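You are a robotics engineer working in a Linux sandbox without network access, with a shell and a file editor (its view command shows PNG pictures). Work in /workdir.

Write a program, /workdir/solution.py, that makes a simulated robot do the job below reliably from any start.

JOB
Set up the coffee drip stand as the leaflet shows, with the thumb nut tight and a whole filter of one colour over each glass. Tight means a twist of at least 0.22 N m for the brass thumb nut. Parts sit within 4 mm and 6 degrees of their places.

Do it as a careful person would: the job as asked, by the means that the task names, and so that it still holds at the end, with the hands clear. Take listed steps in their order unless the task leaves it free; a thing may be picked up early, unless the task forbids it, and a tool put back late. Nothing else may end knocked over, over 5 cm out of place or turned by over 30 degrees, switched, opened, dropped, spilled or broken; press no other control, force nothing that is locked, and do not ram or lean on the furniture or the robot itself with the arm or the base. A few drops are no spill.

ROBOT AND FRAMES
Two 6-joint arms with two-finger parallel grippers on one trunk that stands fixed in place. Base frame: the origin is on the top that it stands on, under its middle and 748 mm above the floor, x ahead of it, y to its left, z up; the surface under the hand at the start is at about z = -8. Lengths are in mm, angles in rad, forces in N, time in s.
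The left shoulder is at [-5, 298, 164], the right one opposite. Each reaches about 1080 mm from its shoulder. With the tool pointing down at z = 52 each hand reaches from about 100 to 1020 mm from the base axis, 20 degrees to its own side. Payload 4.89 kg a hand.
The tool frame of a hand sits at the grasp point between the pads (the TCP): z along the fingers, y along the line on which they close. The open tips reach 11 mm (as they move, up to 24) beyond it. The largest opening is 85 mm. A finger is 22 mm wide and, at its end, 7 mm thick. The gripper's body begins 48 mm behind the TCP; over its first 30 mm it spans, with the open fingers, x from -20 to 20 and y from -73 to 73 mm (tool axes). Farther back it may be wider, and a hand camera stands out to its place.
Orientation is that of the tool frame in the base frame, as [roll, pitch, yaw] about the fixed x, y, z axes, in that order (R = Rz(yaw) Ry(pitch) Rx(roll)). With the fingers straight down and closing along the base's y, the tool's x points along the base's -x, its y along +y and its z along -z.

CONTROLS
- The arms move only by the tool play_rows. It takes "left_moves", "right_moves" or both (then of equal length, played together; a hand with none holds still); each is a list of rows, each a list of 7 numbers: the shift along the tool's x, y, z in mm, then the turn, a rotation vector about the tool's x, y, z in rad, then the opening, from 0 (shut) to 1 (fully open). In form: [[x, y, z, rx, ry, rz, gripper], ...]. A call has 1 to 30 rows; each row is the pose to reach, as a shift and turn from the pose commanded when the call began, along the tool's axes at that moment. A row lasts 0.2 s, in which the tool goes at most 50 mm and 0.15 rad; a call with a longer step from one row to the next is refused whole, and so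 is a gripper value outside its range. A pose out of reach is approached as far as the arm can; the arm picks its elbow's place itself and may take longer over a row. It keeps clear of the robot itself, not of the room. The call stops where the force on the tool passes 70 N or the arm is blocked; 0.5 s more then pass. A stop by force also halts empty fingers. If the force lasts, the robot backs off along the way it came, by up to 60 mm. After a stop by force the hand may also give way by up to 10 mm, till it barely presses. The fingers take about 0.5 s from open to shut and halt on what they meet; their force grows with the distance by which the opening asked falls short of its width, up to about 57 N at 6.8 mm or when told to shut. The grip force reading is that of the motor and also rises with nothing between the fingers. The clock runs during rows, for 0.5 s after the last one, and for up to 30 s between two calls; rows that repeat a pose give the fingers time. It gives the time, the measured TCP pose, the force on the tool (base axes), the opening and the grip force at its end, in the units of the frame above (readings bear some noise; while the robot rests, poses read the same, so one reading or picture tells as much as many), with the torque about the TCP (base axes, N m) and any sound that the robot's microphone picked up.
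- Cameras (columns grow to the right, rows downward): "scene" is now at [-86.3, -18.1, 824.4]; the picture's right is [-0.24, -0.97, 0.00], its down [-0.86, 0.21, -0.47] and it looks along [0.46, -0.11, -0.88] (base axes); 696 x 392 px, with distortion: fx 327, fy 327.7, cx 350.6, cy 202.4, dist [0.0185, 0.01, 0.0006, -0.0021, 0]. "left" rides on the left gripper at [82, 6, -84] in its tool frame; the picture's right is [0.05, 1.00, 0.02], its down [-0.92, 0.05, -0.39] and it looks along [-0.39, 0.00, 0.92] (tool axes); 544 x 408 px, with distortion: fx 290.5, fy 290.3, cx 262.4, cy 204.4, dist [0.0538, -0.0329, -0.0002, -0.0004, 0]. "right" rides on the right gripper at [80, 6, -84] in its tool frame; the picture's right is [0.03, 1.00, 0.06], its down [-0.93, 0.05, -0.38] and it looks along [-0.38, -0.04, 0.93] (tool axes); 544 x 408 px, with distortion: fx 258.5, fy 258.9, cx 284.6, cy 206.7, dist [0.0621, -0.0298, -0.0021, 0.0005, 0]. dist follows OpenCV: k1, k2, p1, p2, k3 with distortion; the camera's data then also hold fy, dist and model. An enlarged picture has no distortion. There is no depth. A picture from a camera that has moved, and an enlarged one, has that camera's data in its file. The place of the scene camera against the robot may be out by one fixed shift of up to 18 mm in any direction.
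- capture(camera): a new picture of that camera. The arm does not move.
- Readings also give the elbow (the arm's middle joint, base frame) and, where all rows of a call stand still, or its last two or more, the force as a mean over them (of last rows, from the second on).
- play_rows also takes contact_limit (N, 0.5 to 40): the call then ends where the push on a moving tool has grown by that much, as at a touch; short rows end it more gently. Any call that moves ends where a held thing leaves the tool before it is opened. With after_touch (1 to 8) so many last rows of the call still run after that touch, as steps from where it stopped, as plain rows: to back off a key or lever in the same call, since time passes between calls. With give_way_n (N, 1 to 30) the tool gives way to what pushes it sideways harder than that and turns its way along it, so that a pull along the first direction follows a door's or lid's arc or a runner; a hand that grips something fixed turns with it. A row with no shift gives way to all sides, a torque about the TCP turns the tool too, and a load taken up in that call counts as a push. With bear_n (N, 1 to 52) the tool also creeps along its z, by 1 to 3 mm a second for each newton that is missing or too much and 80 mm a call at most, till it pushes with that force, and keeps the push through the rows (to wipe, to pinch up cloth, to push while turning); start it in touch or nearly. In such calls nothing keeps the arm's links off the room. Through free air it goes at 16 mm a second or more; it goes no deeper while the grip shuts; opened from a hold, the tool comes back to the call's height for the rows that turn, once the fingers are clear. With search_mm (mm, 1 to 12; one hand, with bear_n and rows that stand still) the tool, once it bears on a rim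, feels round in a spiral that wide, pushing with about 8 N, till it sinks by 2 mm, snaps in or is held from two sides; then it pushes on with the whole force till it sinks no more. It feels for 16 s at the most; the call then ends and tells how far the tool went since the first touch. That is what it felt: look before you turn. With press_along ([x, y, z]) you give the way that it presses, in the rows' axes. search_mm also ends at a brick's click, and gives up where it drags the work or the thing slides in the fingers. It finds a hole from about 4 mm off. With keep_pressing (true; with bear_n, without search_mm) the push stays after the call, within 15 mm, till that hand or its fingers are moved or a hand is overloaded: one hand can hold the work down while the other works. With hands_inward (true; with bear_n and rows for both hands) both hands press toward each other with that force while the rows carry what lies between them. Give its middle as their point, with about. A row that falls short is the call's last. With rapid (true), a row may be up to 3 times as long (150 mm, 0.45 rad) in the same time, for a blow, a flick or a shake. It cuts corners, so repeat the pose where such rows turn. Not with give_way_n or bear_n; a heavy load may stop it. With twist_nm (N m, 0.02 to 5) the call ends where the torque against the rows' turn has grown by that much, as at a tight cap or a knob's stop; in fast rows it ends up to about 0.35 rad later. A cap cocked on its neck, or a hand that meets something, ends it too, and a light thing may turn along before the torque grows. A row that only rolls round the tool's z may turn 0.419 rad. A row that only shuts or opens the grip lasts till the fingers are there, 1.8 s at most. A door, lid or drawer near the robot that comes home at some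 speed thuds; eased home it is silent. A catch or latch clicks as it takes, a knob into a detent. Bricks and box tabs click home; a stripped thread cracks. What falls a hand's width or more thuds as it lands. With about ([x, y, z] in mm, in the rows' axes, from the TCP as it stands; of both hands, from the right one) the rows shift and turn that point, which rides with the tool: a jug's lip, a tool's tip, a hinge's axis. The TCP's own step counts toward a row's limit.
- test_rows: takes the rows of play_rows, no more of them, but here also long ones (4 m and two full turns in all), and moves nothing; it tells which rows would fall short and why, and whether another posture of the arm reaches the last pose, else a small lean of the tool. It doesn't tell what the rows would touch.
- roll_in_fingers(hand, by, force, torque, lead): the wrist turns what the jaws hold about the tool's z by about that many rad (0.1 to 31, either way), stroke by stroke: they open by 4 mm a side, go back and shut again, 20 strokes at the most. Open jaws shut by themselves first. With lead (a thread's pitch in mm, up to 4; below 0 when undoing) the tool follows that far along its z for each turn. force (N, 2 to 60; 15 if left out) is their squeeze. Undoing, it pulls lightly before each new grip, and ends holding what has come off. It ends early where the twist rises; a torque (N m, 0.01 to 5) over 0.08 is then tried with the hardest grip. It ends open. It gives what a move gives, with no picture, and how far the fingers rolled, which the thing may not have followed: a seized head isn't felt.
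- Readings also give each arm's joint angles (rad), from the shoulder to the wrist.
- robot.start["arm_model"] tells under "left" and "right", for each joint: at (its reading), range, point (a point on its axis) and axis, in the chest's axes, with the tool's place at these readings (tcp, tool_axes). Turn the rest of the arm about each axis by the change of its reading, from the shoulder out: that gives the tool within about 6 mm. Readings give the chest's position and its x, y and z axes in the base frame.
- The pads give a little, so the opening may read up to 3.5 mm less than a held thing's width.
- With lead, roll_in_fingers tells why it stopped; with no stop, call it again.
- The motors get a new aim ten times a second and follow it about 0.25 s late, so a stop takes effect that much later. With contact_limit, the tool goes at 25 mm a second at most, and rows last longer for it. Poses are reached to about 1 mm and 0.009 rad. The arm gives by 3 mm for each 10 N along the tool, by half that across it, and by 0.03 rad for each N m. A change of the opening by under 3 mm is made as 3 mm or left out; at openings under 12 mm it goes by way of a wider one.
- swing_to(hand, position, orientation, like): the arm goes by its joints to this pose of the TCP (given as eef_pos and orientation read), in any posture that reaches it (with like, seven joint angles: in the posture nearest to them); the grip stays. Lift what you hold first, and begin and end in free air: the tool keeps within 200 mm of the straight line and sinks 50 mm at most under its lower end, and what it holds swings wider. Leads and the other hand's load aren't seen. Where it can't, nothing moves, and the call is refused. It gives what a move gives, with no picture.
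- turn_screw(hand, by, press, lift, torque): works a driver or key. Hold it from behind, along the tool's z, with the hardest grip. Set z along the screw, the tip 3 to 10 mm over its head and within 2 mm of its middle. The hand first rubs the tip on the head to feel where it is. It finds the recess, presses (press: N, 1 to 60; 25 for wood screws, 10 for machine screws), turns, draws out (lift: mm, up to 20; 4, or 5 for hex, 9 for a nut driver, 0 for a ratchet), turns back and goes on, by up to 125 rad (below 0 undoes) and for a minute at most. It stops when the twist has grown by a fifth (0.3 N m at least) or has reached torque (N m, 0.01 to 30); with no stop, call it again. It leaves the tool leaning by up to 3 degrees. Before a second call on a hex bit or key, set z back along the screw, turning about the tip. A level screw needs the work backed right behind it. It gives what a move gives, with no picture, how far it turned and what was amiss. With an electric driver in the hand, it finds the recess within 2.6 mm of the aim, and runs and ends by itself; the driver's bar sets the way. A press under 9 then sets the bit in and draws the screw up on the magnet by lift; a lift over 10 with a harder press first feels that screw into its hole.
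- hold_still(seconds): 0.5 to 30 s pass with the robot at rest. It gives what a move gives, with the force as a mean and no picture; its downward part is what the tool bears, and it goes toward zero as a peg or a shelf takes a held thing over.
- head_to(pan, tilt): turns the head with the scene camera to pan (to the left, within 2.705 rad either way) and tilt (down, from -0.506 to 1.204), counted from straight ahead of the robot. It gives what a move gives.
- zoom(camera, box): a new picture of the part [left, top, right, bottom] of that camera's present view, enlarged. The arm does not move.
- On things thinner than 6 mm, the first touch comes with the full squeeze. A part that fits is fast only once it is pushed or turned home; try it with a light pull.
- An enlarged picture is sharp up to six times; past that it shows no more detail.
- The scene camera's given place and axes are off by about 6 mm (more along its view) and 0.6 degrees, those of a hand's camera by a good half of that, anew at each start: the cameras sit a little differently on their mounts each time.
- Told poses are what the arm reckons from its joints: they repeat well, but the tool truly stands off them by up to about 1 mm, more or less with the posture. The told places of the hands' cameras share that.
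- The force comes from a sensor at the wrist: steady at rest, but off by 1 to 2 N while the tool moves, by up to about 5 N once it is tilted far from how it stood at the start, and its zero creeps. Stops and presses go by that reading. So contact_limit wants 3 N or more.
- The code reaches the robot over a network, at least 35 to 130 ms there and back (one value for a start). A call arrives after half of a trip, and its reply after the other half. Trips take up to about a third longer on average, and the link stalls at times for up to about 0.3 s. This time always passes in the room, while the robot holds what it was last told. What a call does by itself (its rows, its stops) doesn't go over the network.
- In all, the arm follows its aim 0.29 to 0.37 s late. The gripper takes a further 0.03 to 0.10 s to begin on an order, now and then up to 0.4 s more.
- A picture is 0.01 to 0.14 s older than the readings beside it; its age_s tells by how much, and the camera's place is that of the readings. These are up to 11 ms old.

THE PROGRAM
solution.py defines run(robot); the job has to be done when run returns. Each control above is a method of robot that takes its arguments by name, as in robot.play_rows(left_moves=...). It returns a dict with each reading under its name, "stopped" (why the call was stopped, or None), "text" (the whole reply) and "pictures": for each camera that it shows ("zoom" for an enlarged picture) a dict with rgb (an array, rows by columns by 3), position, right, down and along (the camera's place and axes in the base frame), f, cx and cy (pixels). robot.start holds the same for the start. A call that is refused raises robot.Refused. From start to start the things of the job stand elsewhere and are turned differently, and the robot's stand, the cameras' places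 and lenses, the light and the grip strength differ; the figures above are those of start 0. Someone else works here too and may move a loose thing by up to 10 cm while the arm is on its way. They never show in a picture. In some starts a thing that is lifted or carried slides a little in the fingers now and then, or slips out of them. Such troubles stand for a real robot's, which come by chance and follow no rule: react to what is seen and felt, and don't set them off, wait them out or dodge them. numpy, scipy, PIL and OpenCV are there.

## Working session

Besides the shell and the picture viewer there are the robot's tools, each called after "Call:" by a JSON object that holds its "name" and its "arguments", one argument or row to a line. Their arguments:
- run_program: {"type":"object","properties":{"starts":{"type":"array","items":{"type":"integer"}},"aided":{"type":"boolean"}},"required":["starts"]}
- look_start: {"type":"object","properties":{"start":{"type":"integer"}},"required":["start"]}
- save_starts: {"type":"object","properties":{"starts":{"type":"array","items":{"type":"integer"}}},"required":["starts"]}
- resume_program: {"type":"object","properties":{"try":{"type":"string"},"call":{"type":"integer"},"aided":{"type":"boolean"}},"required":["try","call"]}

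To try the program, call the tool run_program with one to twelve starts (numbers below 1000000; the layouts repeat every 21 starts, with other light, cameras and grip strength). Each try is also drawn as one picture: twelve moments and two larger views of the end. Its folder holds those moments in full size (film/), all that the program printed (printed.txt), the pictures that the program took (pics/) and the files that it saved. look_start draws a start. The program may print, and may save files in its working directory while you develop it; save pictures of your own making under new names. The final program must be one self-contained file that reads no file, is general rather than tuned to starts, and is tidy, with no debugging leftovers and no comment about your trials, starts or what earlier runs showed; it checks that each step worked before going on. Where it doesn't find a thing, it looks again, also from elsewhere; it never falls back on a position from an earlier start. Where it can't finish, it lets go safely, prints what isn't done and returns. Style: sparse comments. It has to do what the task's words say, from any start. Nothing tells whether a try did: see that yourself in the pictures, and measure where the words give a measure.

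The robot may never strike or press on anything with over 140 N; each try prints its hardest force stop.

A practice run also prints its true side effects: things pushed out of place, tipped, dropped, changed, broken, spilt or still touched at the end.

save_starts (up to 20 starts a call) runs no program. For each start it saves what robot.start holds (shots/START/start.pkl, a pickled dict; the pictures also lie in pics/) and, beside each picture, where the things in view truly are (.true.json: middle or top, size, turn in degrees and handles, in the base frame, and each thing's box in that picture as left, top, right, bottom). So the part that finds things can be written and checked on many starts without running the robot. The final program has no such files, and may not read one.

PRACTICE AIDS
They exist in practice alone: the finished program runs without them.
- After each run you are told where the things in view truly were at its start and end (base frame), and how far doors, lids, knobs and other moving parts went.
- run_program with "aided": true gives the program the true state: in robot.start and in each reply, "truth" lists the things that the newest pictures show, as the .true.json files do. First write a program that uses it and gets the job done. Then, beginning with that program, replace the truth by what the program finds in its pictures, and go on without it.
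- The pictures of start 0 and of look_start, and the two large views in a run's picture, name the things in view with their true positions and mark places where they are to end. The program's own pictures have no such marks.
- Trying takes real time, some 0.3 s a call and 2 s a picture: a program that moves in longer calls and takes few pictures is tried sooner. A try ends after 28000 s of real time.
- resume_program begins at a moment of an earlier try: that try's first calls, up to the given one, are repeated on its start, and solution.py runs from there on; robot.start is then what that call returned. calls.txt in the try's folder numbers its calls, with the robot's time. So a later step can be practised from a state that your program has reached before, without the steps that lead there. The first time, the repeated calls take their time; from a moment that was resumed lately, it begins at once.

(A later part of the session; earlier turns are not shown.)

Call:
{"name": "run_program", "arguments": {
  "starts": [2,5,8,13,15,16,18,19],
  "aided": true
}}

```text
start 2: the program ran to its end; ended at 507 s after 301 calls; force stops 0; side effects: none; picture: runs/012_start2/film.png
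truly, at the start (base frame, mm): phin stand base middle [404.0, 68.0, 61.0], turned 169.0 degrees; filter bridge middle [194.0, 117.0, -2.0], turned -93.0 degrees; green phin saucer middle [258.0, -104.0, 5.0], turned -30.0 degrees; green phin chamber middle [-2.0, -175.0, 18.0], turned -38.0 degrees; green phin press middle [239.0, -187.0, 10.0], turned -135.0 degrees; green phin lid middle [98.0, -85.0, 7.0], turned 97.0 degrees; tasting glass middle [336.0, 590.0, 34.0], turned -8.0 degrees; red phin saucer middle [372.0, 340.0, 10.0], turned 55.0 degrees; red phin chamber middle [217.0, -286.0, 22.0], turned -56.0 degrees; red phin press middle [416.0, 458.0, 10.0], turned 134.0 degrees; red phin lid middle [350.0, 453.0, 10.0], turned -98.0 degrees; tasting glass middle [430.0, 526.0, 34.0], turned 94.0 degrees; drip stand leaflet middle [671.0, 74.0, 125.0], turned -100.0 degrees
truly, at the end (base frame, mm): phin stand base middle [404.0, 68.0, 61.0], turned 169.0 degrees; filter bridge middle [404.0, 68.0, 112.0], turned -11.0 degrees; green phin saucer middle [328.0, 82.0, 121.0], turned -25.0 degrees; green phin chamber middle [328.0, 82.0, 145.0], turned -55.0 degrees; green phin lid middle [330.0, 82.0, 178.0], turned 80.0 degrees; tasting glass middle [327.0, 82.0, 48.0], turned 131.0 degrees; red phin saucer middle [480.0, 53.0, 121.0], turned 30.0 degrees; red phin chamber middle [480.0, 53.0, 145.0], turned -27.0 degrees; red phin press middle [479.0, 52.0, 148.0], turned 86.0 degrees; red phin lid middle [481.0, 52.0, 178.0], turned -162.0 degrees; tasting glass middle [481.0, 52.0, 48.0], turned 38.0 degrees; brass thumb nut middle [404.0, 68.0, 131.0], turned 10.0 degrees

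start 5: the program ran to its end; ended at 560 s after 339 calls; force stops 0; side effects: none; picture: runs/012_start5/film.png
truly, at the start (base frame, mm): phin stand base middle [383.0, 133.0, 64.0], turned -90.0 degrees; filter bridge middle [237.0, 128.0, 1.0], turned -98.0 degrees; red phin saucer middle [314.0, 343.0, 8.0], turned -115.0 degrees; red phin chamber middle [289.0, 552.0, 24.0], turned 133.0 degrees; red phin press middle [349.0, 434.0, 12.0], turned 152.0 degrees; red phin lid middle [266.0, -257.0, 13.0], turned -60.0 degrees; tasting glass middle [344.0, 508.0, 37.0], turned -120.0 degrees; green phin saucer middle [281.0, -123.0, 8.0], turned -140.0 degrees; green phin chamber middle [246.0, -348.0, 24.0], turned -122.0 degrees; green phin press middle [317.0, -190.0, 12.0], turned 169.0 degrees; green phin lid middle [282.0, 436.0, 13.0], turned 8.0 degrees; tasting glass middle [326.0, -363.0, 41.0], turned 105.0 degrees; brass thumb nut middle [333.0, 603.0, 7.0], turned 90.0 degrees; drip stand leaflet middle [611.0, 90.0, 127.0], turned -79.0 degrees; navy parts tray middle [278.0, -227.0, 0.0], turned -94.0 degrees
truly, at the end (base frame, mm): phin stand base middle [383.0, 133.0, 64.0], turned -90.0 degrees; filter bridge middle [383.0, 133.0, 114.0], turned -90.0 degrees; red phin saucer middle [383.0, 212.0, 124.0], turned -135.0 degrees; red phin chamber middle [382.0, 213.0, 148.0], turned 60.0 degrees; red phin lid middle [383.0, 213.0, 182.0], turned 16.0 degrees; tasting glass middle [383.0, 53.0, 50.0], turned 165.0 degrees; green phin saucer middle [383.0, 54.0, 124.0], turned -135.0 degrees; green phin chamber middle [383.0, 54.0, 148.0], turned -75.0 degrees; green phin lid middle [383.0, 54.0, 182.0], turned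 -60.0 degrees; tasting glass middle [383.0, 212.0, 54.0], turned -179.0 degrees; brass thumb nut middle [383.0, 133.0, 129.0], turned -63.0 degrees

start 8: the program ran to its end; ended at 552 s after 331 calls; force stops 0; side effects: none; picture: runs/012_start8/film.png
truly, at the start (base frame, mm): phin stand base middle [382.0, -222.0, 55.0], turned -103.0 degrees; filter bridge middle [249.0, -195.0, -3.0], turned -90.0 degrees; red phin saucer middle [324.0, -466.0, 4.0], turned 74.0 degrees; red phin chamber middle [291.0, 217.0, 18.0], turned -134.0 degrees; red phin press middle [303.0, -614.0, 8.0], turned 155.0 degrees; red phin lid middle [217.0, -511.0, 9.0], turned -22.0 degrees; tasting glass middle [208.0, -671.0, 30.0], turned -41.0 degrees; green phin saucer middle [360.0, -6.0, 4.0], turned -100.0 degrees; green phin chamber middle [352.0, 161.0, 18.0], turned -100.0 degrees; green phin press middle [353.0, 78.0, 8.0], turned 146.0 degrees; green phin lid middle [265.0, 68.0, 8.0], turned -118.0 degrees; tasting glass middle [291.0, -701.0, 30.0], turned 78.0 degrees; brass thumb nut middle [352.0, 237.0, 2.0], turned 141.0 degrees; yellow t-shirt middle [668.0, 249.0, 37.0], its own corners (two of the hem, then the upper outer ends) [[736.0, 194.0, -8.0], [715.0, 257.0, -8.0], [659.0, 362.0, -8.0], [750.0, 274.0, -8.0]], the middle of its top edge [678.0, 304.0, 62.0], 12% lying open; drip stand leaflet middle [641.0, -239.0, 124.0], turned -83.0 degrees; teal shorts middle [638.0, -686.0, 24.0], its own corners (two of the hem, then the upper outer ends) [[593.0, -674.0, -8.0], [598.0, -804.0, -8.0], [702.0, -806.0, -3.0], [732.0, -658.0, -7.0]], the middle of its top edge [656.0, -762.0, -8.0], 18% lying open
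truly, at the end (base frame, mm): phin stand base middle [382.0, -223.0, 55.0], turned -103.0 degrees; filter bridge middle [382.0, -223.0, 102.0], turned -103.0 degrees; red phin saucer middle [398.0, -152.0, 111.0], turned 137.0 degrees; red phin chamber middle [398.0, -151.0, 133.0], turned -166.0 degrees; red phin lid middle [398.0, -150.0, 164.0], turned 61.0 degrees; tasting glass middle [365.0, -294.0, 42.0], turned -39.0 degrees; green phin saucer middle [365.0, -295.0, 111.0], turned -118.0 degrees; green phin chamber middle [365.0, -295.0, 133.0], turned -134.0 degrees; green phin press middle [365.0, -295.0, 137.0], turned 122.0 degrees; green phin lid middle [365.0, -294.0, 164.0], turned -131.0 degrees; tasting glass middle [398.0, -151.0, 42.0], turned -155.0 degrees; brass thumb nut middle [382.0, -223.0, 115.0], turned 164.0 degrees

start 13: the program ran to its end; ended at 566 s after 365 calls; force stops 0; side effects: none; picture: runs/012_start13/film.png
truly, at the start (base frame, mm): phin stand base middle [392.0, 225.0, 64.0], turned -99.0 degrees; filter bridge middle [224.0, 261.0, 0.0], turned -95.0 degrees; green phin saucer middle [209.0, -12.0, 7.0], turned 171.0 degrees; green phin chamber middle [216.0, -201.0, 23.0], turned -89.0 degrees; green phin press middle [308.0, -57.0, 11.0], turned 20.0 degrees; green phin lid middle [115.0, -107.0, 8.0], turned 147.0 degrees; tasting glass middle [284.0, 673.0, 29.0], turned -164.0 degrees; red phin chamber middle [188.0, 636.0, 26.0], turned -20.0 degrees; red phin press middle [462.0, 539.0, 7.0], turned -163.0 degrees; tasting glass middle [285.0, -217.0, 36.0], turned -92.0 degrees; brass thumb nut middle [233.0, 670.0, 7.0], turned -177.0 degrees; drip stand leaflet middle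 [642.0, 184.0, 126.0], turned -82.0 degrees; yellow t-shirt middle [593.0, 701.0, 40.0], its own corners (two of the hem, then the upper outer ends) [[665.0, 652.0, -5.0], [639.0, 713.0, -5.0], [575.0, 813.0, -5.0], [673.0, 733.0, -5.0]], the middle of its top edge [598.0, 756.0, 65.0], 12% lying open; navy parts tray middle [259.0, -124.0, -1.0], turned -89.0 degrees; teal shorts middle [640.0, -233.0, 27.0], its own corners (two of the hem, then the upper outer ends) [[594.0, -224.0, -5.0], [610.0, -354.0, -5.0], [714.0, -347.0, -1.0], [732.0, -198.0, -4.0]], the middle of its top edge [665.0, -307.0, -5.0], 18% lying open
truly, at the end (base frame, mm): phin stand base middle [392.0, 225.0, 64.0], turned -99.0 degrees; filter bridge middle [391.0, 225.0, 115.0], turned -99.0 degrees; green phin saucer middle [379.0, 146.0, 124.0], turned -159.0 degrees; green phin chamber middle [380.0, 145.0, 149.0], turned -69.0 degrees; green phin lid middle [381.0, 145.0, 183.0], turned 141.0 degrees; tasting glass middle [287.0, 676.0, 28.0], turned -154.0 degrees; red phin saucer middle [405.0, 304.0, 124.0], turned -124.0 degrees; red phin chamber middle [405.0, 304.0, 149.0], turned -113.0 degrees; red phin press middle [451.0, 556.0, 7.0], turned -163.0 degrees; red phin lid middle [405.0, 303.0, 183.0], turned -99.0 degrees; tasting glass middle [405.0, 303.0, 50.0], turned -56.0 degrees; brass thumb nut middle [392.0, 225.0, 130.0], turned -42.0 degrees

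start 15: the program ran to its end; ended at 14 s after 12 calls; force stops 0; side effects: phs glass red is still touched; picture: runs/012_start15/film.png
truly, at the start (base frame, mm): phin stand base middle [390.0, 140.0, 72.0], turned 145.0 degrees; filter bridge middle [207.0, 152.0, 6.0], turned -104.0 degrees; red phin saucer middle [282.0, 358.0, 13.0], turned -59.0 degrees; red phin chamber middle [316.0, 501.0, 30.0], turned 131.0 degrees; red phin press middle [343.0, 420.0, 18.0], turned 176.0 degrees; red phin lid middle [360.0, 341.0, 19.0], turned -55.0 degrees; tasting glass middle [127.0, -268.0, 44.0], turned 18.0 degrees; green phin saucer middle [242.0, -91.0, 13.0], turned -19.0 degrees; green phin chamber middle [393.0, 512.0, 30.0], turned -168.0 degrees; green phin press middle [244.0, -179.0, 18.0], turned 128.0 degrees; green phin lid middle [-42.0, -117.0, 14.0], turned -10.0 degrees; tasting glass middle [205.0, -276.0, 44.0], turned -137.0 degrees; brass thumb nut middle [285.0, 449.0, 12.0], turned 11.0 degrees; drip stand leaflet middle [638.0, 64.0, 132.0], turned -99.0 degrees; navy parts tray middle [202.0, -190.0, 5.0], turned -115.0 degrees
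truly, at the end (base frame, mm): phin stand base middle [390.0, 140.0, 72.0], turned 145.0 degrees; filter bridge middle [207.0, 152.0, 6.0], turned -104.0 degrees; red phin saucer middle [282.0, 358.0, 13.0], turned -59.0 degrees; red phin chamber middle [316.0, 501.0, 30.0], turned 131.0 degrees; red phin press middle [343.0, 420.0, 18.0], turned 176.0 degrees; red phin lid middle [360.0, 341.0, 19.0], turned -55.0 degrees; tasting glass middle [203.0, -322.0, 44.0], turned 8.0 degrees; green phin saucer middle [242.0, -92.0, 13.0], turned -19.0 degrees; green phin chamber middle [393.0, 512.0, 30.0], turned -168.0 degrees; green phin press middle [245.0, -179.0, 18.0], turned 128.0 degrees; green phin lid middle [-42.0, -117.0, 14.0], turned -10.0 degrees; tasting glass middle [231.0, -258.0, 43.0], turned -144.0 degrees; brass thumb nut middle [285.0, 449.0, 12.0], turned 11.0 degrees; teal shorts middle [530.0, -378.0, 33.0], its own corners (two of the hem, then the upper outer ends) [[487.0, -361.0, 1.0], [475.0, -491.0, 0.0], [579.0, -506.0, 5.0], [627.0, -364.0, 1.0]], the middle of its top edge [538.0, -456.0, 1.0], 18% lying open
CRASH

start 16: the program ran to its end; ended at 645 s after 360 calls; force stops 0; side effects: none; picture: runs/012_start16/film.png
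truly, at the start (base frame, mm): phin stand base middle [459.0, -136.0, 59.0], turned 12.0 degrees; filter bridge middle [272.0, -72.0, 2.0], turned -90.0 degrees; red phin saucer middle [264.0, 126.0, 9.0], turned -57.0 degrees; red phin chamber middle [235.0, 304.0, 24.0], turned -84.0 degrees; red phin press middle [330.0, 165.0, 13.0], turned 174.0 degrees; red phin lid middle [244.0, 212.0, 13.0], turned -14.0 degrees; tasting glass middle [308.0, 301.0, 35.0], turned -141.0 degrees; green phin saucer middle [338.0, -276.0, 14.0], turned -170.0 degrees; green phin chamber middle [317.0, -476.0, 24.0], turned 60.0 degrees; green phin press middle [381.0, -404.0, 13.0], turned 74.0 degrees; tasting glass middle [424.0, -511.0, 35.0], turned -141.0 degrees; brass thumb nut middle [215.0, 376.0, 8.0], turned -95.0 degrees; drip stand leaflet middle [697.0, -90.0, 129.0], turned -81.0 degrees; yellow t-shirt middle [595.0, 437.0, 42.0], its own corners (two of the hem, then the upper outer ends) [[671.0, 396.0, -3.0], [640.0, 454.0, -3.0], [566.0, 547.0, -3.0], [671.0, 477.0, -3.0]], the middle of its top edge [595.0, 493.0, 68.0], 12% lying open
truly, at the end (base frame, mm): phin stand base middle [459.0, -136.0, 59.0], turned 12.0 degrees; filter bridge middle [459.0, -136.0, 105.0], turned -168.0 degrees; red phin saucer middle [390.0, -150.0, 113.0], turned -78.0 degrees; red phin chamber middle [389.0, -151.0, 135.0], turned -137.0 degrees; red phin lid middle [389.0, -150.0, 166.0], turned -48.0 degrees; tasting glass middle [529.0, -121.0, 47.0], turned 168.0 degrees; green phin saucer middle [530.0, -120.0, 113.0], turned -156.0 degrees; green phin chamber middle [529.0, -120.0, 135.0], turned 117.0 degrees; green phin lid middle [530.0, -121.0, 166.0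], turned -2.0 degrees; tasting glass middle [389.0, -151.0, 47.0], turned 55.0 degrees; brass thumb nut middle [459.0, -136.0, 118.0], turned 98.0 degrees

start 18: the program ran to its end; ended at 543 s after 334 calls; force stops 0; side effects: none; picture: runs/012_start18/film.png
truly, at the start (base frame, mm): phin stand base middle [369.0, 243.0, 60.0], turned -85.0 degrees; filter bridge middle [143.0, 222.0, -3.0], turned 32.0 degrees; green phin saucer middle [313.0, -21.0, 6.0], turned 137.0 degrees; green phin chamber middle [165.0, -168.0, 21.0], turned -109.0 degrees; green phin press middle [259.0, -164.0, 9.0], turned -70.0 degrees; green phin lid middle [59.0, -130.0, 6.0], turned -140.0 degrees; tasting glass middle [347.0, 626.0, 33.0], turned -95.0 degrees; red phin saucer middle [239.0, 440.0, 10.0], turned 123.0 degrees; red phin chamber middle [260.0, 643.0, 21.0], turned -95.0 degrees; red phin press middle [335.0, 447.0, 9.0], turned -84.0 degrees; red phin lid middle [255.0, 561.0, 10.0], turned -95.0 degrees; tasting glass middle [230.0, -226.0, 33.0], turned -10.0 degrees; brass thumb nut middle [368.0, 705.0, 5.0], turned 120.0 degrees; drip stand leaflet middle [593.0, 229.0, 124.0], turned -105.0 degrees; navy parts tray middle [230.0, -115.0, -2.0], turned -109.0 degrees
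truly, at the end (base frame, mm): phin stand base middle [369.0, 243.0, 60.0], turned -85.0 degrees; filter bridge middle [369.0, 243.0, 110.0], turned 97.0 degrees; green phin saucer middle [378.0, 165.0, 119.0], turned 169.0 degrees; green phin chamber middle [376.0, 165.0, 143.0], turned -100.0 degrees; green phin lid middle [376.0, 164.0, 176.0], turned -160.0 degrees; tasting glass middle [375.0, 165.0, 46.0], turned 165.0 degrees; red phin saucer middle [361.0, 322.0, 119.0], turned 79.0 degrees; red phin chamber middle [361.0, 321.0, 143.0], turned -160.0 degrees; red phin press middle [361.0, 320.0, 147.0], turned -115.0 degrees; red phin lid middle [361.0, 320.0, 176.0], turned -160.0 degrees; tasting glass middle [362.0, 322.0, 46.0], turned 40.0 degrees; brass thumb nut middle [369.0, 243.0, 124.0], turned 67.0 degrees

start 19: the program ran to its end; ended at 607 s after 365 calls; force stops 0; side effects: none; picture: runs/012_start19/film.png
truly, at the start (base frame, mm): phin stand base middle [471.0, -189.0, 62.0], turned -13.0 degrees; filter bridge middle [283.0, -226.0, 0.0], turned -81.0 degrees; green phin saucer middle [358.0, -427.0, 12.0], turned -108.0 degrees; green phin chamber middle [234.0, 205.0, 23.0], turned 100.0 degrees; green phin press middle [430.0, -524.0, 12.0], turned 22.0 degrees; green phin lid middle [219.0, -495.0, 8.0], turned 167.0 degrees; tasting glass middle [324.0, 158.0, 36.0], turned -86.0 degrees; red phin saucer middle [309.0, 11.0, 7.0], turned -82.0 degrees; red phin chamber middle [364.0, -536.0, 23.0], turned -176.0 degrees; red phin press middle [344.0, 82.0, 12.0], turned 32.0 degrees; red phin lid middle [249.0, 88.0, 12.0], turned -81.0 degrees; tasting glass middle [447.0, -590.0, 36.0],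 turned 106.0 degrees; brass thumb nut middle [343.0, 233.0, 7.0], turned 98.0 degrees; yellow t-shirt middle [626.0, 292.0, 41.0], its own corners (two of the hem, then the upper outer ends) [[702.0, 250.0, -4.0], [671.0, 308.0, -4.0], [599.0, 402.0, -5.0], [703.0, 331.0, -5.0]], the middle of its top edge [627.0, 348.0, 66.0], 12% lying open; navy parts tray middle [396.0, -560.0, 0.0], turned -83.0 degrees
truly, at the end (base frame, mm): phin stand base middle [462.0, -161.0, 62.0], turned -14.0 degrees; filter bridge middle [462.0, -160.0, 115.0], turned -13.0 degrees; green phin saucer middle [354.0, -437.0, 11.0], turned -107.0 degrees; green phin chamber middle [537.0, -179.0, 109.0], turned 72.0 degrees; green phin lid middle [538.0, -177.0, 142.0], turned -122.0 degrees; tasting glass middle [537.0, -179.0, 49.0], turned -99.0 degrees; red phin saucer middle [387.0, -143.0, 115.0], turned -103.0 degrees; red phin chamber middle [383.0, -142.0, 138.0], turned -106.0 degrees; red phin lid middle [382.0, -142.0, 176.0], turned -84.0 degrees; tasting glass middle [385.0, -143.0, 49.0], turned -67.0 degrees; brass thumb nut middle [251.0, -219.0, 2.0], turned 86.0 degrees
```

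```bash
cd /workdir; ls; ls dev runs; wc dev/*.py
```

```text
dev
m.png
m1.png
pics
runs
shots
solution.py
start0
tab.py
dev:
aided_job.py
ex1.py
ex2.py
ex3.py
ex4.py
ex5.py
fake.py
lib0.py
mont.py
p1_shapes.py
p2_vision.py
p3_arm.py
rec.py

runs:
002_start1
004_start0
005_start0
006_start0
007_start0
008_start0
009_start0
010_start0
011_start12
011_start17
011_start6
011_start7
012_start13
012_start15
012_start16
012_start18
012_start19
012_start2
012_start5
012_start8
  208  1574 13127 dev/aided_job.py
   30    83  1417 dev/ex1.py
   45    71  2373 dev/ex2.py
   23    46  1180 dev/ex3.py
   47   128  2806 dev/ex4.py
   54   165  3508 dev/ex5.py
   25    97  1630 dev/fake.py
   56   219  2706 dev/lib0.py
   16    60   899 dev/mont.py
  198   950  7022 dev/p1_shapes.py
   38   156  1571 dev/p2_vision.py
  206  1227 10164 dev/p3_arm.py
   34   181  2147 dev/rec.py
  980  4957 50550 total
```

```bash
cd /workdir; cat dev/p1_shapes.py dev/p2_vision.py
```

```text
"""Sets up the coffee drip stand: glasses, bridge, thumb nut, then the filters part by part."""

from collections import namedtuple

import cv2
import numpy as np
from scipy.spatial.transform import Rotation


class Trouble(Exception):
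    """A step did not work."""


# ---------------------------------------------------------------- geometry

DOWN = np.diag([-1.0, 1.0, -1.0, 1.0])
UP = np.array([0.0, 0.0, 1.0])
inverse = np.linalg.inv


def frame(turn=(0, 0, 0), place=(0, 0, 0)):
    pose = np.eye(4)
    pose[:3, :3] = cv2.Rodrigues(np.array(turn, float))[0]
    pose[:3, 3] = place
    return pose


def shift(x, y, z):
    return frame(place=(x, y, z))


def spin(angle):
    return frame((0, 0, angle))


def pitch(angle):
    return frame((0, angle, 0))


def apply(pose, points):
    return np.asarray(points) @ pose[:3, :3].T + pose[:3, 3]


def turn_of(pose):
    return Rotation.from_matrix(pose[..., :3, :3]).as_rotvec()


def heading_of(pose):
    return np.arctan2(pose[1, 0], pose[0, 0])


def tilt_of(pose):
    return np.arccos(np.clip(pose[2, 2], -1, 1))


def norm(vectors):
    return np.linalg.norm(vectors, axis=-1)


def unit(vectors):
    return vectors / np.maximum(norm(vectors), 1e-9)[..., None]


def dot(a, b):
    return np.sum(a * b, axis=-1)


def wrap(angle):
    return (angle + np.pi) % (2 * np.pi) - np.pi


def circle(count):
    return np.arange(count) * 2 * np.pi / count


def swing(start, end):
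    """Rotation vector of the shortest turn from one direction to another."""
    axis = np.cross(start, end)
    return unit(axis) * np.arctan2(norm(axis), start @ end)


# ---------------------------------------------------------------- shapes

VOID, BODY, DARK, BRASS = range(4)

# An upright prism: a rectangle of half sides hx, hy about (x, 0), grown by a radius r0..r1.
Slab = namedtuple("Slab", "z0 z1 r0 r1 stuff x hx hy", defaults=(BODY, 0, 0, 0))

# Measures of the kit at scale 1, from the middle of each thing's underside.
SPAN = 78
SHAPES = {
    "base": [Slab(0, 22, 14, 14, BODY, 0, 116, 41), Slab(22, 112, 2, 2, BODY, 0, 26, 13),
             Slab(112, 136, 4, 4, BRASS)]
    + [Slab(17.5, 22, 25.5, 25.5, VOID, x) for x in (-SPAN, SPAN)],
    "bridge": [Slab(0, 12, 1, 1, BODY, 0, 46, 21.5), Slab(0, 12, 4.7, 4.7, VOID)]
    + [Slab(0, 12, r, r, stuff, side * x) for side in (-1, 1)
       for r, stuff, x in ((42, BODY, SPAN), (27.8, VOID, SPAN), (3.6, VOID, 20))],
    "glass": [Slab(0, 75, 24, 29), Slab(7, 75, 22, 26.7, VOID)],
    "nut": [Slab(0, 16, 15, 15), Slab(0, 16, 4.2, 4.2, VOID)],
    "saucer": [Slab(0, 6, 25, 26.5), Slab(6, 8, 39, 39), Slab(8, 18, 29.3, 29.3),
               Slab(8, 18, 26.7, 28.8, VOID)],
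    "chamber": [Slab(0, 48, 25.5, 25.5), Slab(48, 50, 26.7, 26.7), Slab(15, 50, 23.3, 23.3, VOID)],
    "press": [Slab(0, 3, 22.3, 22.3), Slab(3, 14, 3.5, 3.5), Slab(14, 27, 6.5, 6.5)],
    "lid": [Slab(0, 6, 21, 22.5), Slab(6, 8, 28.5, 28.5), Slab(8, 12.5, 28.5, 7),
            Slab(12.5, 28, 7, 7, DARK)],
    "leaflet": [Slab(z, z + 30, 1, 1, BODY, 97 + z / 4, 97 - z / 4, 210) for z in range(0, 270, 30)],
    "trunk": [Slab(-20, 210, 50, 50, BODY, -80, 80), Slab(210, 900, 50, 50, BODY, -160)],
    "link": [Slab(-65, 490, 88, 88)],
    "foot": [Slab(-20, 40, 80, 80), Slab(40, 235, 66, 66)],
}

# Width between the pads, height of the fingertips, and the most that the hand may lean at the seat.
Grip = namedtuple("Grip", "width height lean")
GRIPS = {
    "glass": Grip(57, 50, 0.95), "bridge": Grip(45, 2.5, 0.5), "nut": Grip(30, 6.5, 0.65),
    "saucer": Grip(58.6, 9.8, 0.65), "chamber": Grip(51, 29, 0.65), "press": Grip(13, 19, 0.11),
    "lid": Grip(14, 15.5, 0.65),
}

# Height of a part's underside on the stand, and how far above that it can first touch.
Seat = namedtuple("Seat", "height depth")
SEATS = {
    "glass": Seat(17.5, 5), "bridge": Seat(112, 24), "nut": Seat(132.5, 4),
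    "saucer": Seat(118, 6), "chamber": Seat(126, 10), "press": Seat(141.3, 35), "lid": Seat(170, 6),
}


def slab_offsets(slab, points):
    """How far points lie outside a slab's wall, and outside its ends."""
    x, y, z = points[..., 0], points[..., 1], points[..., 2]
    share = np.clip((z - slab.z0) / (slab.z1 - slab.z0), 0, 1)
    across = np.hypot(np.maximum(abs(x - slab.x) - slab.hx, 0), np.maximum(abs(y) - slab.hy, 0))
    return across - slab.r0 - share * (slab.r1 - slab.r0), np.maximum(slab.z0 - z, z - slab.z1)


def slab_outline(slab, z, radius, spacing):
    """Points round a slab at one height, with their outward directions."""
    count = 4 * max(4, int(radius * np.pi / 2 / spacing))
    angles = circle(count) + np.pi / count
    outward = [np.c_[np.cos(angles), np.sin(angles)]]
    core = [np.sign(outward[0]) * (slab.hx, slab.hy)]
    half = np.array([slab.hx, slab.hy])
    for normal in np.array([(1, 0), (-1, 0), (0, 1), (0, -1)]):
        along = abs(normal[::-1]) * half
        steps = np.linspace(-1, 1, int(2 * along.sum() / spacing))
        core.append(normal * half + steps[:, None] * along)
        outward.append(np.tile(normal, (len(steps), 1)))
    core, outward = (np.pad(np.vstack(rows), ((0, 0), (0, 1))) for rows in (core, outward))
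    return core + radius * outward + (slab.x, 0, z), outward


class Thing:
    def __init__(self, kind, colour=None, pose=None, scale=1.0):
        self.kind, self.colour, self.pose, self.scale = kind, colour, pose, scale
        self.slabs = SHAPES[kind]

    def __str__(self):
        return f"{self.colour} {self.kind}"

    def at(self, pose):
        return Thing(self.kind, self.colour, pose, self.scale)

    @property
    def height(self):
        return self.scale * max(slab.z1 for slab in self.slabs)

    @property
    def radius(self):
        return self.scale * max(abs(s.x) + s.hx + max(s.r0, s.r1) for s in self.slabs)

    @property
    def middle(self):
        return apply(self.pose, (0, 0, self.height / 2))

    def hull(self):
        """Points on the outer edges, in the thing's own frame."""
        rings = [slab_outline(s, z, r, 10)[0] for s in self.slabs if s.stuff != VOID
                 for z, r in ((s.z0, s.r0), (s.z1, s.r1))]
        return self.scale * np.vstack(rings)

    def distance(self, points):
        local = apply(inverse(self.pose), points) / self.scale
        nearest = np.inf
        for slab in self.slabs:
            if slab.stuff != VOID:
                wall, end = slab_offsets(slab, local)
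                outside = np.hypot(np.maximum(wall, 0), np.maximum(end, 0))
                nearest = np.minimum(nearest, outside + np.minimum(np.maximum(wall, end), 0))
        return nearest * self.scale

    def stuff_at(self, local):
        """What the thing is made of at points of its own frame, at scale 1."""
        stuff = np.full(local.shape[:-1], VOID, np.uint8)
        for slab in self.slabs:
            level = (local[..., 2] >= slab.z0) & (local[..., 2] <= slab.z1)
            level[level] = slab_offsets(slab, local[level])[0] < 0
            stuff[level] = slab.stuff
        return stuff


# ---------------------------------------------------------------- pictures

def camera_frame(picture):
    pose = np.eye(4)
    axes = np.column_stack([picture["right"], picture["down"], picture["along"]])
    pose[:3, :3] = Rotation.from_matrix(axes).as_matrix()
    pose[:3, 3] = picture["position"]
    return pose


class Camera:
    def __init__(self, robot, name, carrier):
        self.robot, self.name = robot, name
        picture = robot.start["pictures"][name]
        self.mount = inverse(carrier) @ camera_frame(picture)
        self.focal, self.centre = picture["f"], np.array([picture["cx"], picture["cy"]])
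        self.size = np.array(picture["rgb"].shape[1::-1])
        self.correction = np.eye(4)
        self.balance = np.ones(3, np.float32)

    def view(self, carrier, points=None, box=None, balls=None):
        """An enlarged picture of the points, or of a box given in shares of the whole view."""
        if box is None:
            local = apply(inverse(carrier @ self.mount), points)
            pixels = self.centre + self.focal * local[:, :2] / np.maximum(local[:, 2:], 20)
            low = np.clip(pixels.min(0) - 12, 0, self.size - 80)
            high = np.clip(pixels.max(0) + 12, low + 80, self.size)
        else:
            low, high = np.reshape(box, (2, 2)) * self.size
        reply = self.robot.zoom(camera=self.name, box=[int(v) for v in (*low, *high)])
        return View(self, reply["pictures"]["zoom"], carrier, balls)


class View:
    def __init__(self, camera, picture, carrier, balls):
        self.camera = camera
```

```bash
cd /workdir; cat dev/p3_arm.py
```

```text
# ---------------------------------------------------------------- arms

UPPER_ARM, FOREARM, WRIST_OFFSET, KNUCKLE, TOOL = 425, 392, 134, 100, 242
WIDEST = 85.0
TWIST_RANGE = 2.9


def tip_reach(opening):
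    """How far the fingertips reach beyond the TCP."""
    return np.sqrt(57.15 ** 2 - (opening / 2 - 5) ** 2) - 33.1


def hand_balls(opening):
    """The hand as rows of x, y, z and radius in the tool frame."""
    half, tip = opening / 2, tip_reach(opening)
    finger = [(x, half + 3.5, tip - 3.5, 4) for x in (-7.5, 0, 7.5)]
    finger += [(x, half + 7 + k * k / 2, tip - 13 - 9 * k, 7.5 + k) for x in (-4, 4) for k in range(4)]
    finger += [(x, half + 9, tip - 46, 10) for x in (-10, 10)]
    finger += list(np.linspace((0, half + 23, tip - 55, 14), (0, 57, -68 - 0.28 * opening, 14), 4))
    finger += [(0, 18, -72, 22)]
    body = [(0, 0, z, 42) for z in (-125, -160, -200)]
    body += [(0, 0, -TOOL, 58), (82, 0, -103, 25), (55, 0, -115, 14), (-42, 0, -106, 26)]
    return np.vstack([finger, np.multiply(finger, (1, -1, 1, 1)), body])


def straight(start, end, count=24):
    change = inverse(start) @ end
    turn = turn_of(change)
    return np.array([start @ frame(turn * k, change[:3, 3] * k) for k in np.linspace(0, 1, count)])


def paced(path, step):
    """Poses for successive rows along a path, easing in and out."""
    changes = inverse(path[:-1]) @ path[1:]
    turns = turn_of(changes)
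    costs = np.maximum(norm(changes[:, :3, 3]) / step, norm(turns) / min(0.14, step / 150))
    marks = np.r_[0, np.cumsum(costs + 1e-9)]
    count = int(np.ceil(marks[-1])) + 1
    speeds = np.r_[0.5, np.ones(count - 2), 0.5]
    places = np.interp(np.cumsum(speeds) / speeds.sum() * marks[-1], marks, np.arange(len(path)))
    poses = []
    for place in places:
        k = min(int(place), len(changes) - 1)
        poses.append(path[k] @ frame(turns[k] * (place - k), changes[k, :3, 3] * (place - k)))
    return np.array(poses)


class Arm:
    def __init__(self, robot, side):
        self.robot, self.side = robot, side
        self.sign = 1 if side == "left" else -1
        start = robot.start
        self.foot = np.add(start["chest position"], start["arm_model"][side]["point"][0])
        self.read(start)
        self.aim, self.agreed = self.pose, 1
        self.opening = min(self.gap, WIDEST)
        self.load, self.hold = None, None
        self.camera = Camera(robot, side, self.pose)

    def read(self, reply):
        turn = Rotation.from_euler("xyz", reply[f"{self.side}_orientation"]).as_rotvec()
        self.pose = frame(turn, reply[f"{self.side}_eef_pos"])
        self.gap = reply[f"{self.side}_finger_gap"]
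        self.squeeze = reply[f"{self.side}_finger_force"]
        self.force = np.array(reply[f"{self.side}_force"])
        self.torque = np.array(reply[f"{self.side}_wrist_torque"])

    def posture(self, poses):
        """For tool poses: the margin to the limits of reach, the wrist's twist and balls round the links."""
        tcp, axis, back = poses[:, :3, 3] - self.foot, poses[:, :3, 2], poses[:, :3, 0]
        wrist = tcp - TOOL * axis
        radius = norm(wrist[:, :2])
        azimuth = np.arctan2(wrist[:, 1], wrist[:, 0])
        azimuth += self.sign * np.arcsin(np.minimum(WRIST_OFFSET / radius, 1))
        ahead = np.c_[np.cos(azimuth), np.sin(azimuth), 0 * azimuth]
        across = np.cross(UP, ahead)
        inward = -self.sign * across
        knuckle = unit(np.cross(axis, across))
        twist = np.arctan2(dot(np.cross(knuckle, back), axis), -dot(knuckle, back))
        joint = wrist - KNUCKLE * knuckle
        end = joint - WRIST_OFFSET * inward
        span = norm(end)
        bend = np.clip((span ** 2 + UPPER_ARM ** 2 - FOREARM ** 2) / (2 * span * UPPER_ARM), -1, 1)
        rise = np.arctan2(end[:, 2], dot(end, ahead)) + np.arccos(bend)
        elbow = UPPER_ARM * (np.cos(rise)[:, None] * ahead + np.sin(rise)[:, None] * UP)

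        def from_shoulder(point):
            return norm(point - np.clip(dot(point, inward), 0, 140)[:, None] * inward)

        margin = np.min([span - 162, 795 - span, radius - 215, 100 * (TWIST_RANGE - abs(twist)),
                         100 * (2.8 - abs(azimuth)), 200 * (0.85 - abs(dot(axis, across))),
                         from_shoulder(tcp - 60 * axis) - 158,
                         from_shoulder(tcp + 85 * back - 100 * axis) - 105], axis=0)
        links = [joint] + [end + k * (elbow - end) for k in (0, 0.2, 0.4, 0.7, 1)]
        links += [elbow + WRIST_OFFSET * inward, WRIST_OFFSET * inward]
        return margin, twist, np.stack(links, 1) + self.foot

    def limbs(self):
        """The upper arm and the forearm, as things for the other arm to keep off."""
        links = self.posture(self.pose[None])[2][0]
        return [Thing("link", pose=frame(swing(UP, unit(links[b] - links[a])), links[a]))
                for a, b in ((7, 6), (5, 1))]

    def clearance(self, poses, things, opening, carried=()):
        """Least distance from the arm, and from points that it carries, to the things, for each pose."""
        balls = hand_balls(opening)
        if len(carried):
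            balls = np.vstack([balls, np.pad(carried, ((0, 0), (0, 1)))])
        links = self.posture(poses)[2][:, :-1]
        centres = np.einsum("nij,kj->nki", poses[:, :3, :3], balls[:, :3]) + poses[:, None, :3, 3]
        centres = np.concatenate([centres, links], 1)
        radii = np.r_[balls[:, 3], np.full(links.shape[1], 58)]
        gaps = np.full(centres.shape[:2], 100.0)
        for thing in things:
            near = norm(centres - thing.middle) - radii < 1.6 * thing.radius + thing.height / 2 + 50
            gaps[near] = np.minimum(gaps[near], thing.distance(centres[near]) - radii[near.nonzero()[1]])
        return gaps.min(1)

    def rows(self, poses):
        changes = inverse(self.aim) @ np.asarray(poses)
        return np.c_[changes[:, :3, 3], turn_of(changes),
                     np.full(len(changes), self.opening / WIDEST)].tolist()

    def play(self, poses, **options):
        """Plays poses as rows. Returns why that ended early, or None."""
        while len(poses):
            far = norm(turn_of(inverse(self.aim) @ np.asarray(poses[:30]))) > 2.95
            count = int(np.argmax(far)) + 1 if far.any() else len(far)
            batch, poses = poses[:count], poses[count:]
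            reply = self.robot.play_rows(**{f"{self.side}_moves": self.rows(batch)}, **options)
            self.read(reply)
            error = inverse(batch[-1]) @ self.pose
            short = norm(error[:3, 3]) > 4 or norm(turn_of(error)) > 0.04
            stop = reply["stopped"] or ("out of reach" if "out of reach" in reply["text"] and short else None)
            if stop or "bear_n" in options:
                self.aim, self.agreed = self.pose, 1
            else:
                # Rows count from the commanded pose, which the readings only scatter about.
                self.agreed += 1
                self.aim = batch[-1] @ frame(turn_of(error) / self.agreed, error[:3, 3] / self.agreed)
            if stop:
                return stop
        return None

    def line(self, goal, step=25.0, **options):
        return self.play(paced(straight(self.aim, goal), step), **options)

    def open_to(self, opening):
        self.opening = float(np.clip(opening, 0, WIDEST))
        self.play([self.aim])

    def polar(self, pose):
        """A pose as the wrist's bearing and distance from the foot, the height, the lean and the twist."""
        wrist = apply(pose, (0, 0, -TOOL)) - self.foot
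        bearing = np.arctan2(wrist[1], wrist[0])
        level = spin(-bearing) @ pose @ DOWN
        lean = swing(UP, level[:3, 2])
        about = self.posture(pose[None])[1][0] + 0.4 * self.sign
        twist = about + wrap(heading_of(frame(-lean) @ level) - about)
        return np.array([bearing, norm(wrist[:2]), pose[2, 3], lean[0], lean[1], twist])

    def from_polar(self, values):
        bearing, radius, height, lean_x, lean_y, twist = values
        pose = spin(bearing) @ frame((lean_x, lean_y, 0), (radius, 0, 0)) @ spin(twist) @ DOWN
        pose[:3, 3] += self.foot + TOOL * pose[:3, 2]
        pose[2, 3] = height
        return pose

    def route(self, goal, things, opening):
        """The lowest way round the foot to a pose that keeps clear of the things."""
        carried = apply(self.hold, self.load.hull()) if self.load else ()
        ends = self.polar(self.aim), self.polar(goal)
        best, best_slack = None, -12.0
        for height in np.arange(min(ends[0][2], ends[1][2]), 480, 30):
            for ring in ((0, 2000), (340, 680)):
                vias = [np.r_[end[0], np.clip(end[1], *ring), max(end[2], height), end[3:]] for end in ends]
                values = np.vstack([np.linspace(ends[0], vias[0], 10), np.linspace(*vias, 45),
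                                    np.linspace(vias[1], ends[1], 10)])
                path = np.array([self.from_polar(v) for v in values])
                margin = self.posture(path)[0]
                if margin.min() < min(0, margin[0], margin[-1]) - 3:
                    continue
                gaps = self.clearance(path, things, opening, carried)
                wanted = np.min([gaps[k] - 3 + 0.15 * norm(path[:, :3, 3] - path[k, :3, 3])
                                 for k in (0, -1)], axis=0)
                slack = np.min(gaps - np.minimum(wanted, 25))
                if slack >= 0:
                    return path
                if slack > best_slack:
                    best, best_slack = path, slack
        if best is None:
            raise Trouble(f"no clear way for the {self.side} arm")
        return best

    def travel(self, goal, things, opening=None):
        opening = self.opening if opening is None else min(opening, WIDEST)
        path = self.route(goal, things, max(opening, self.gap))
        self.opening = opening
        stop = self.play(paced(path, 36.0 if self.load else 47.0))
        if stop:
            raise Trouble(f"the {self.side} arm stopped on its way: {stop}")

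    def look(self, points=None, box=None):
        return self.camera.view(self.pose, points, box, hand_balls(self.gap))
```

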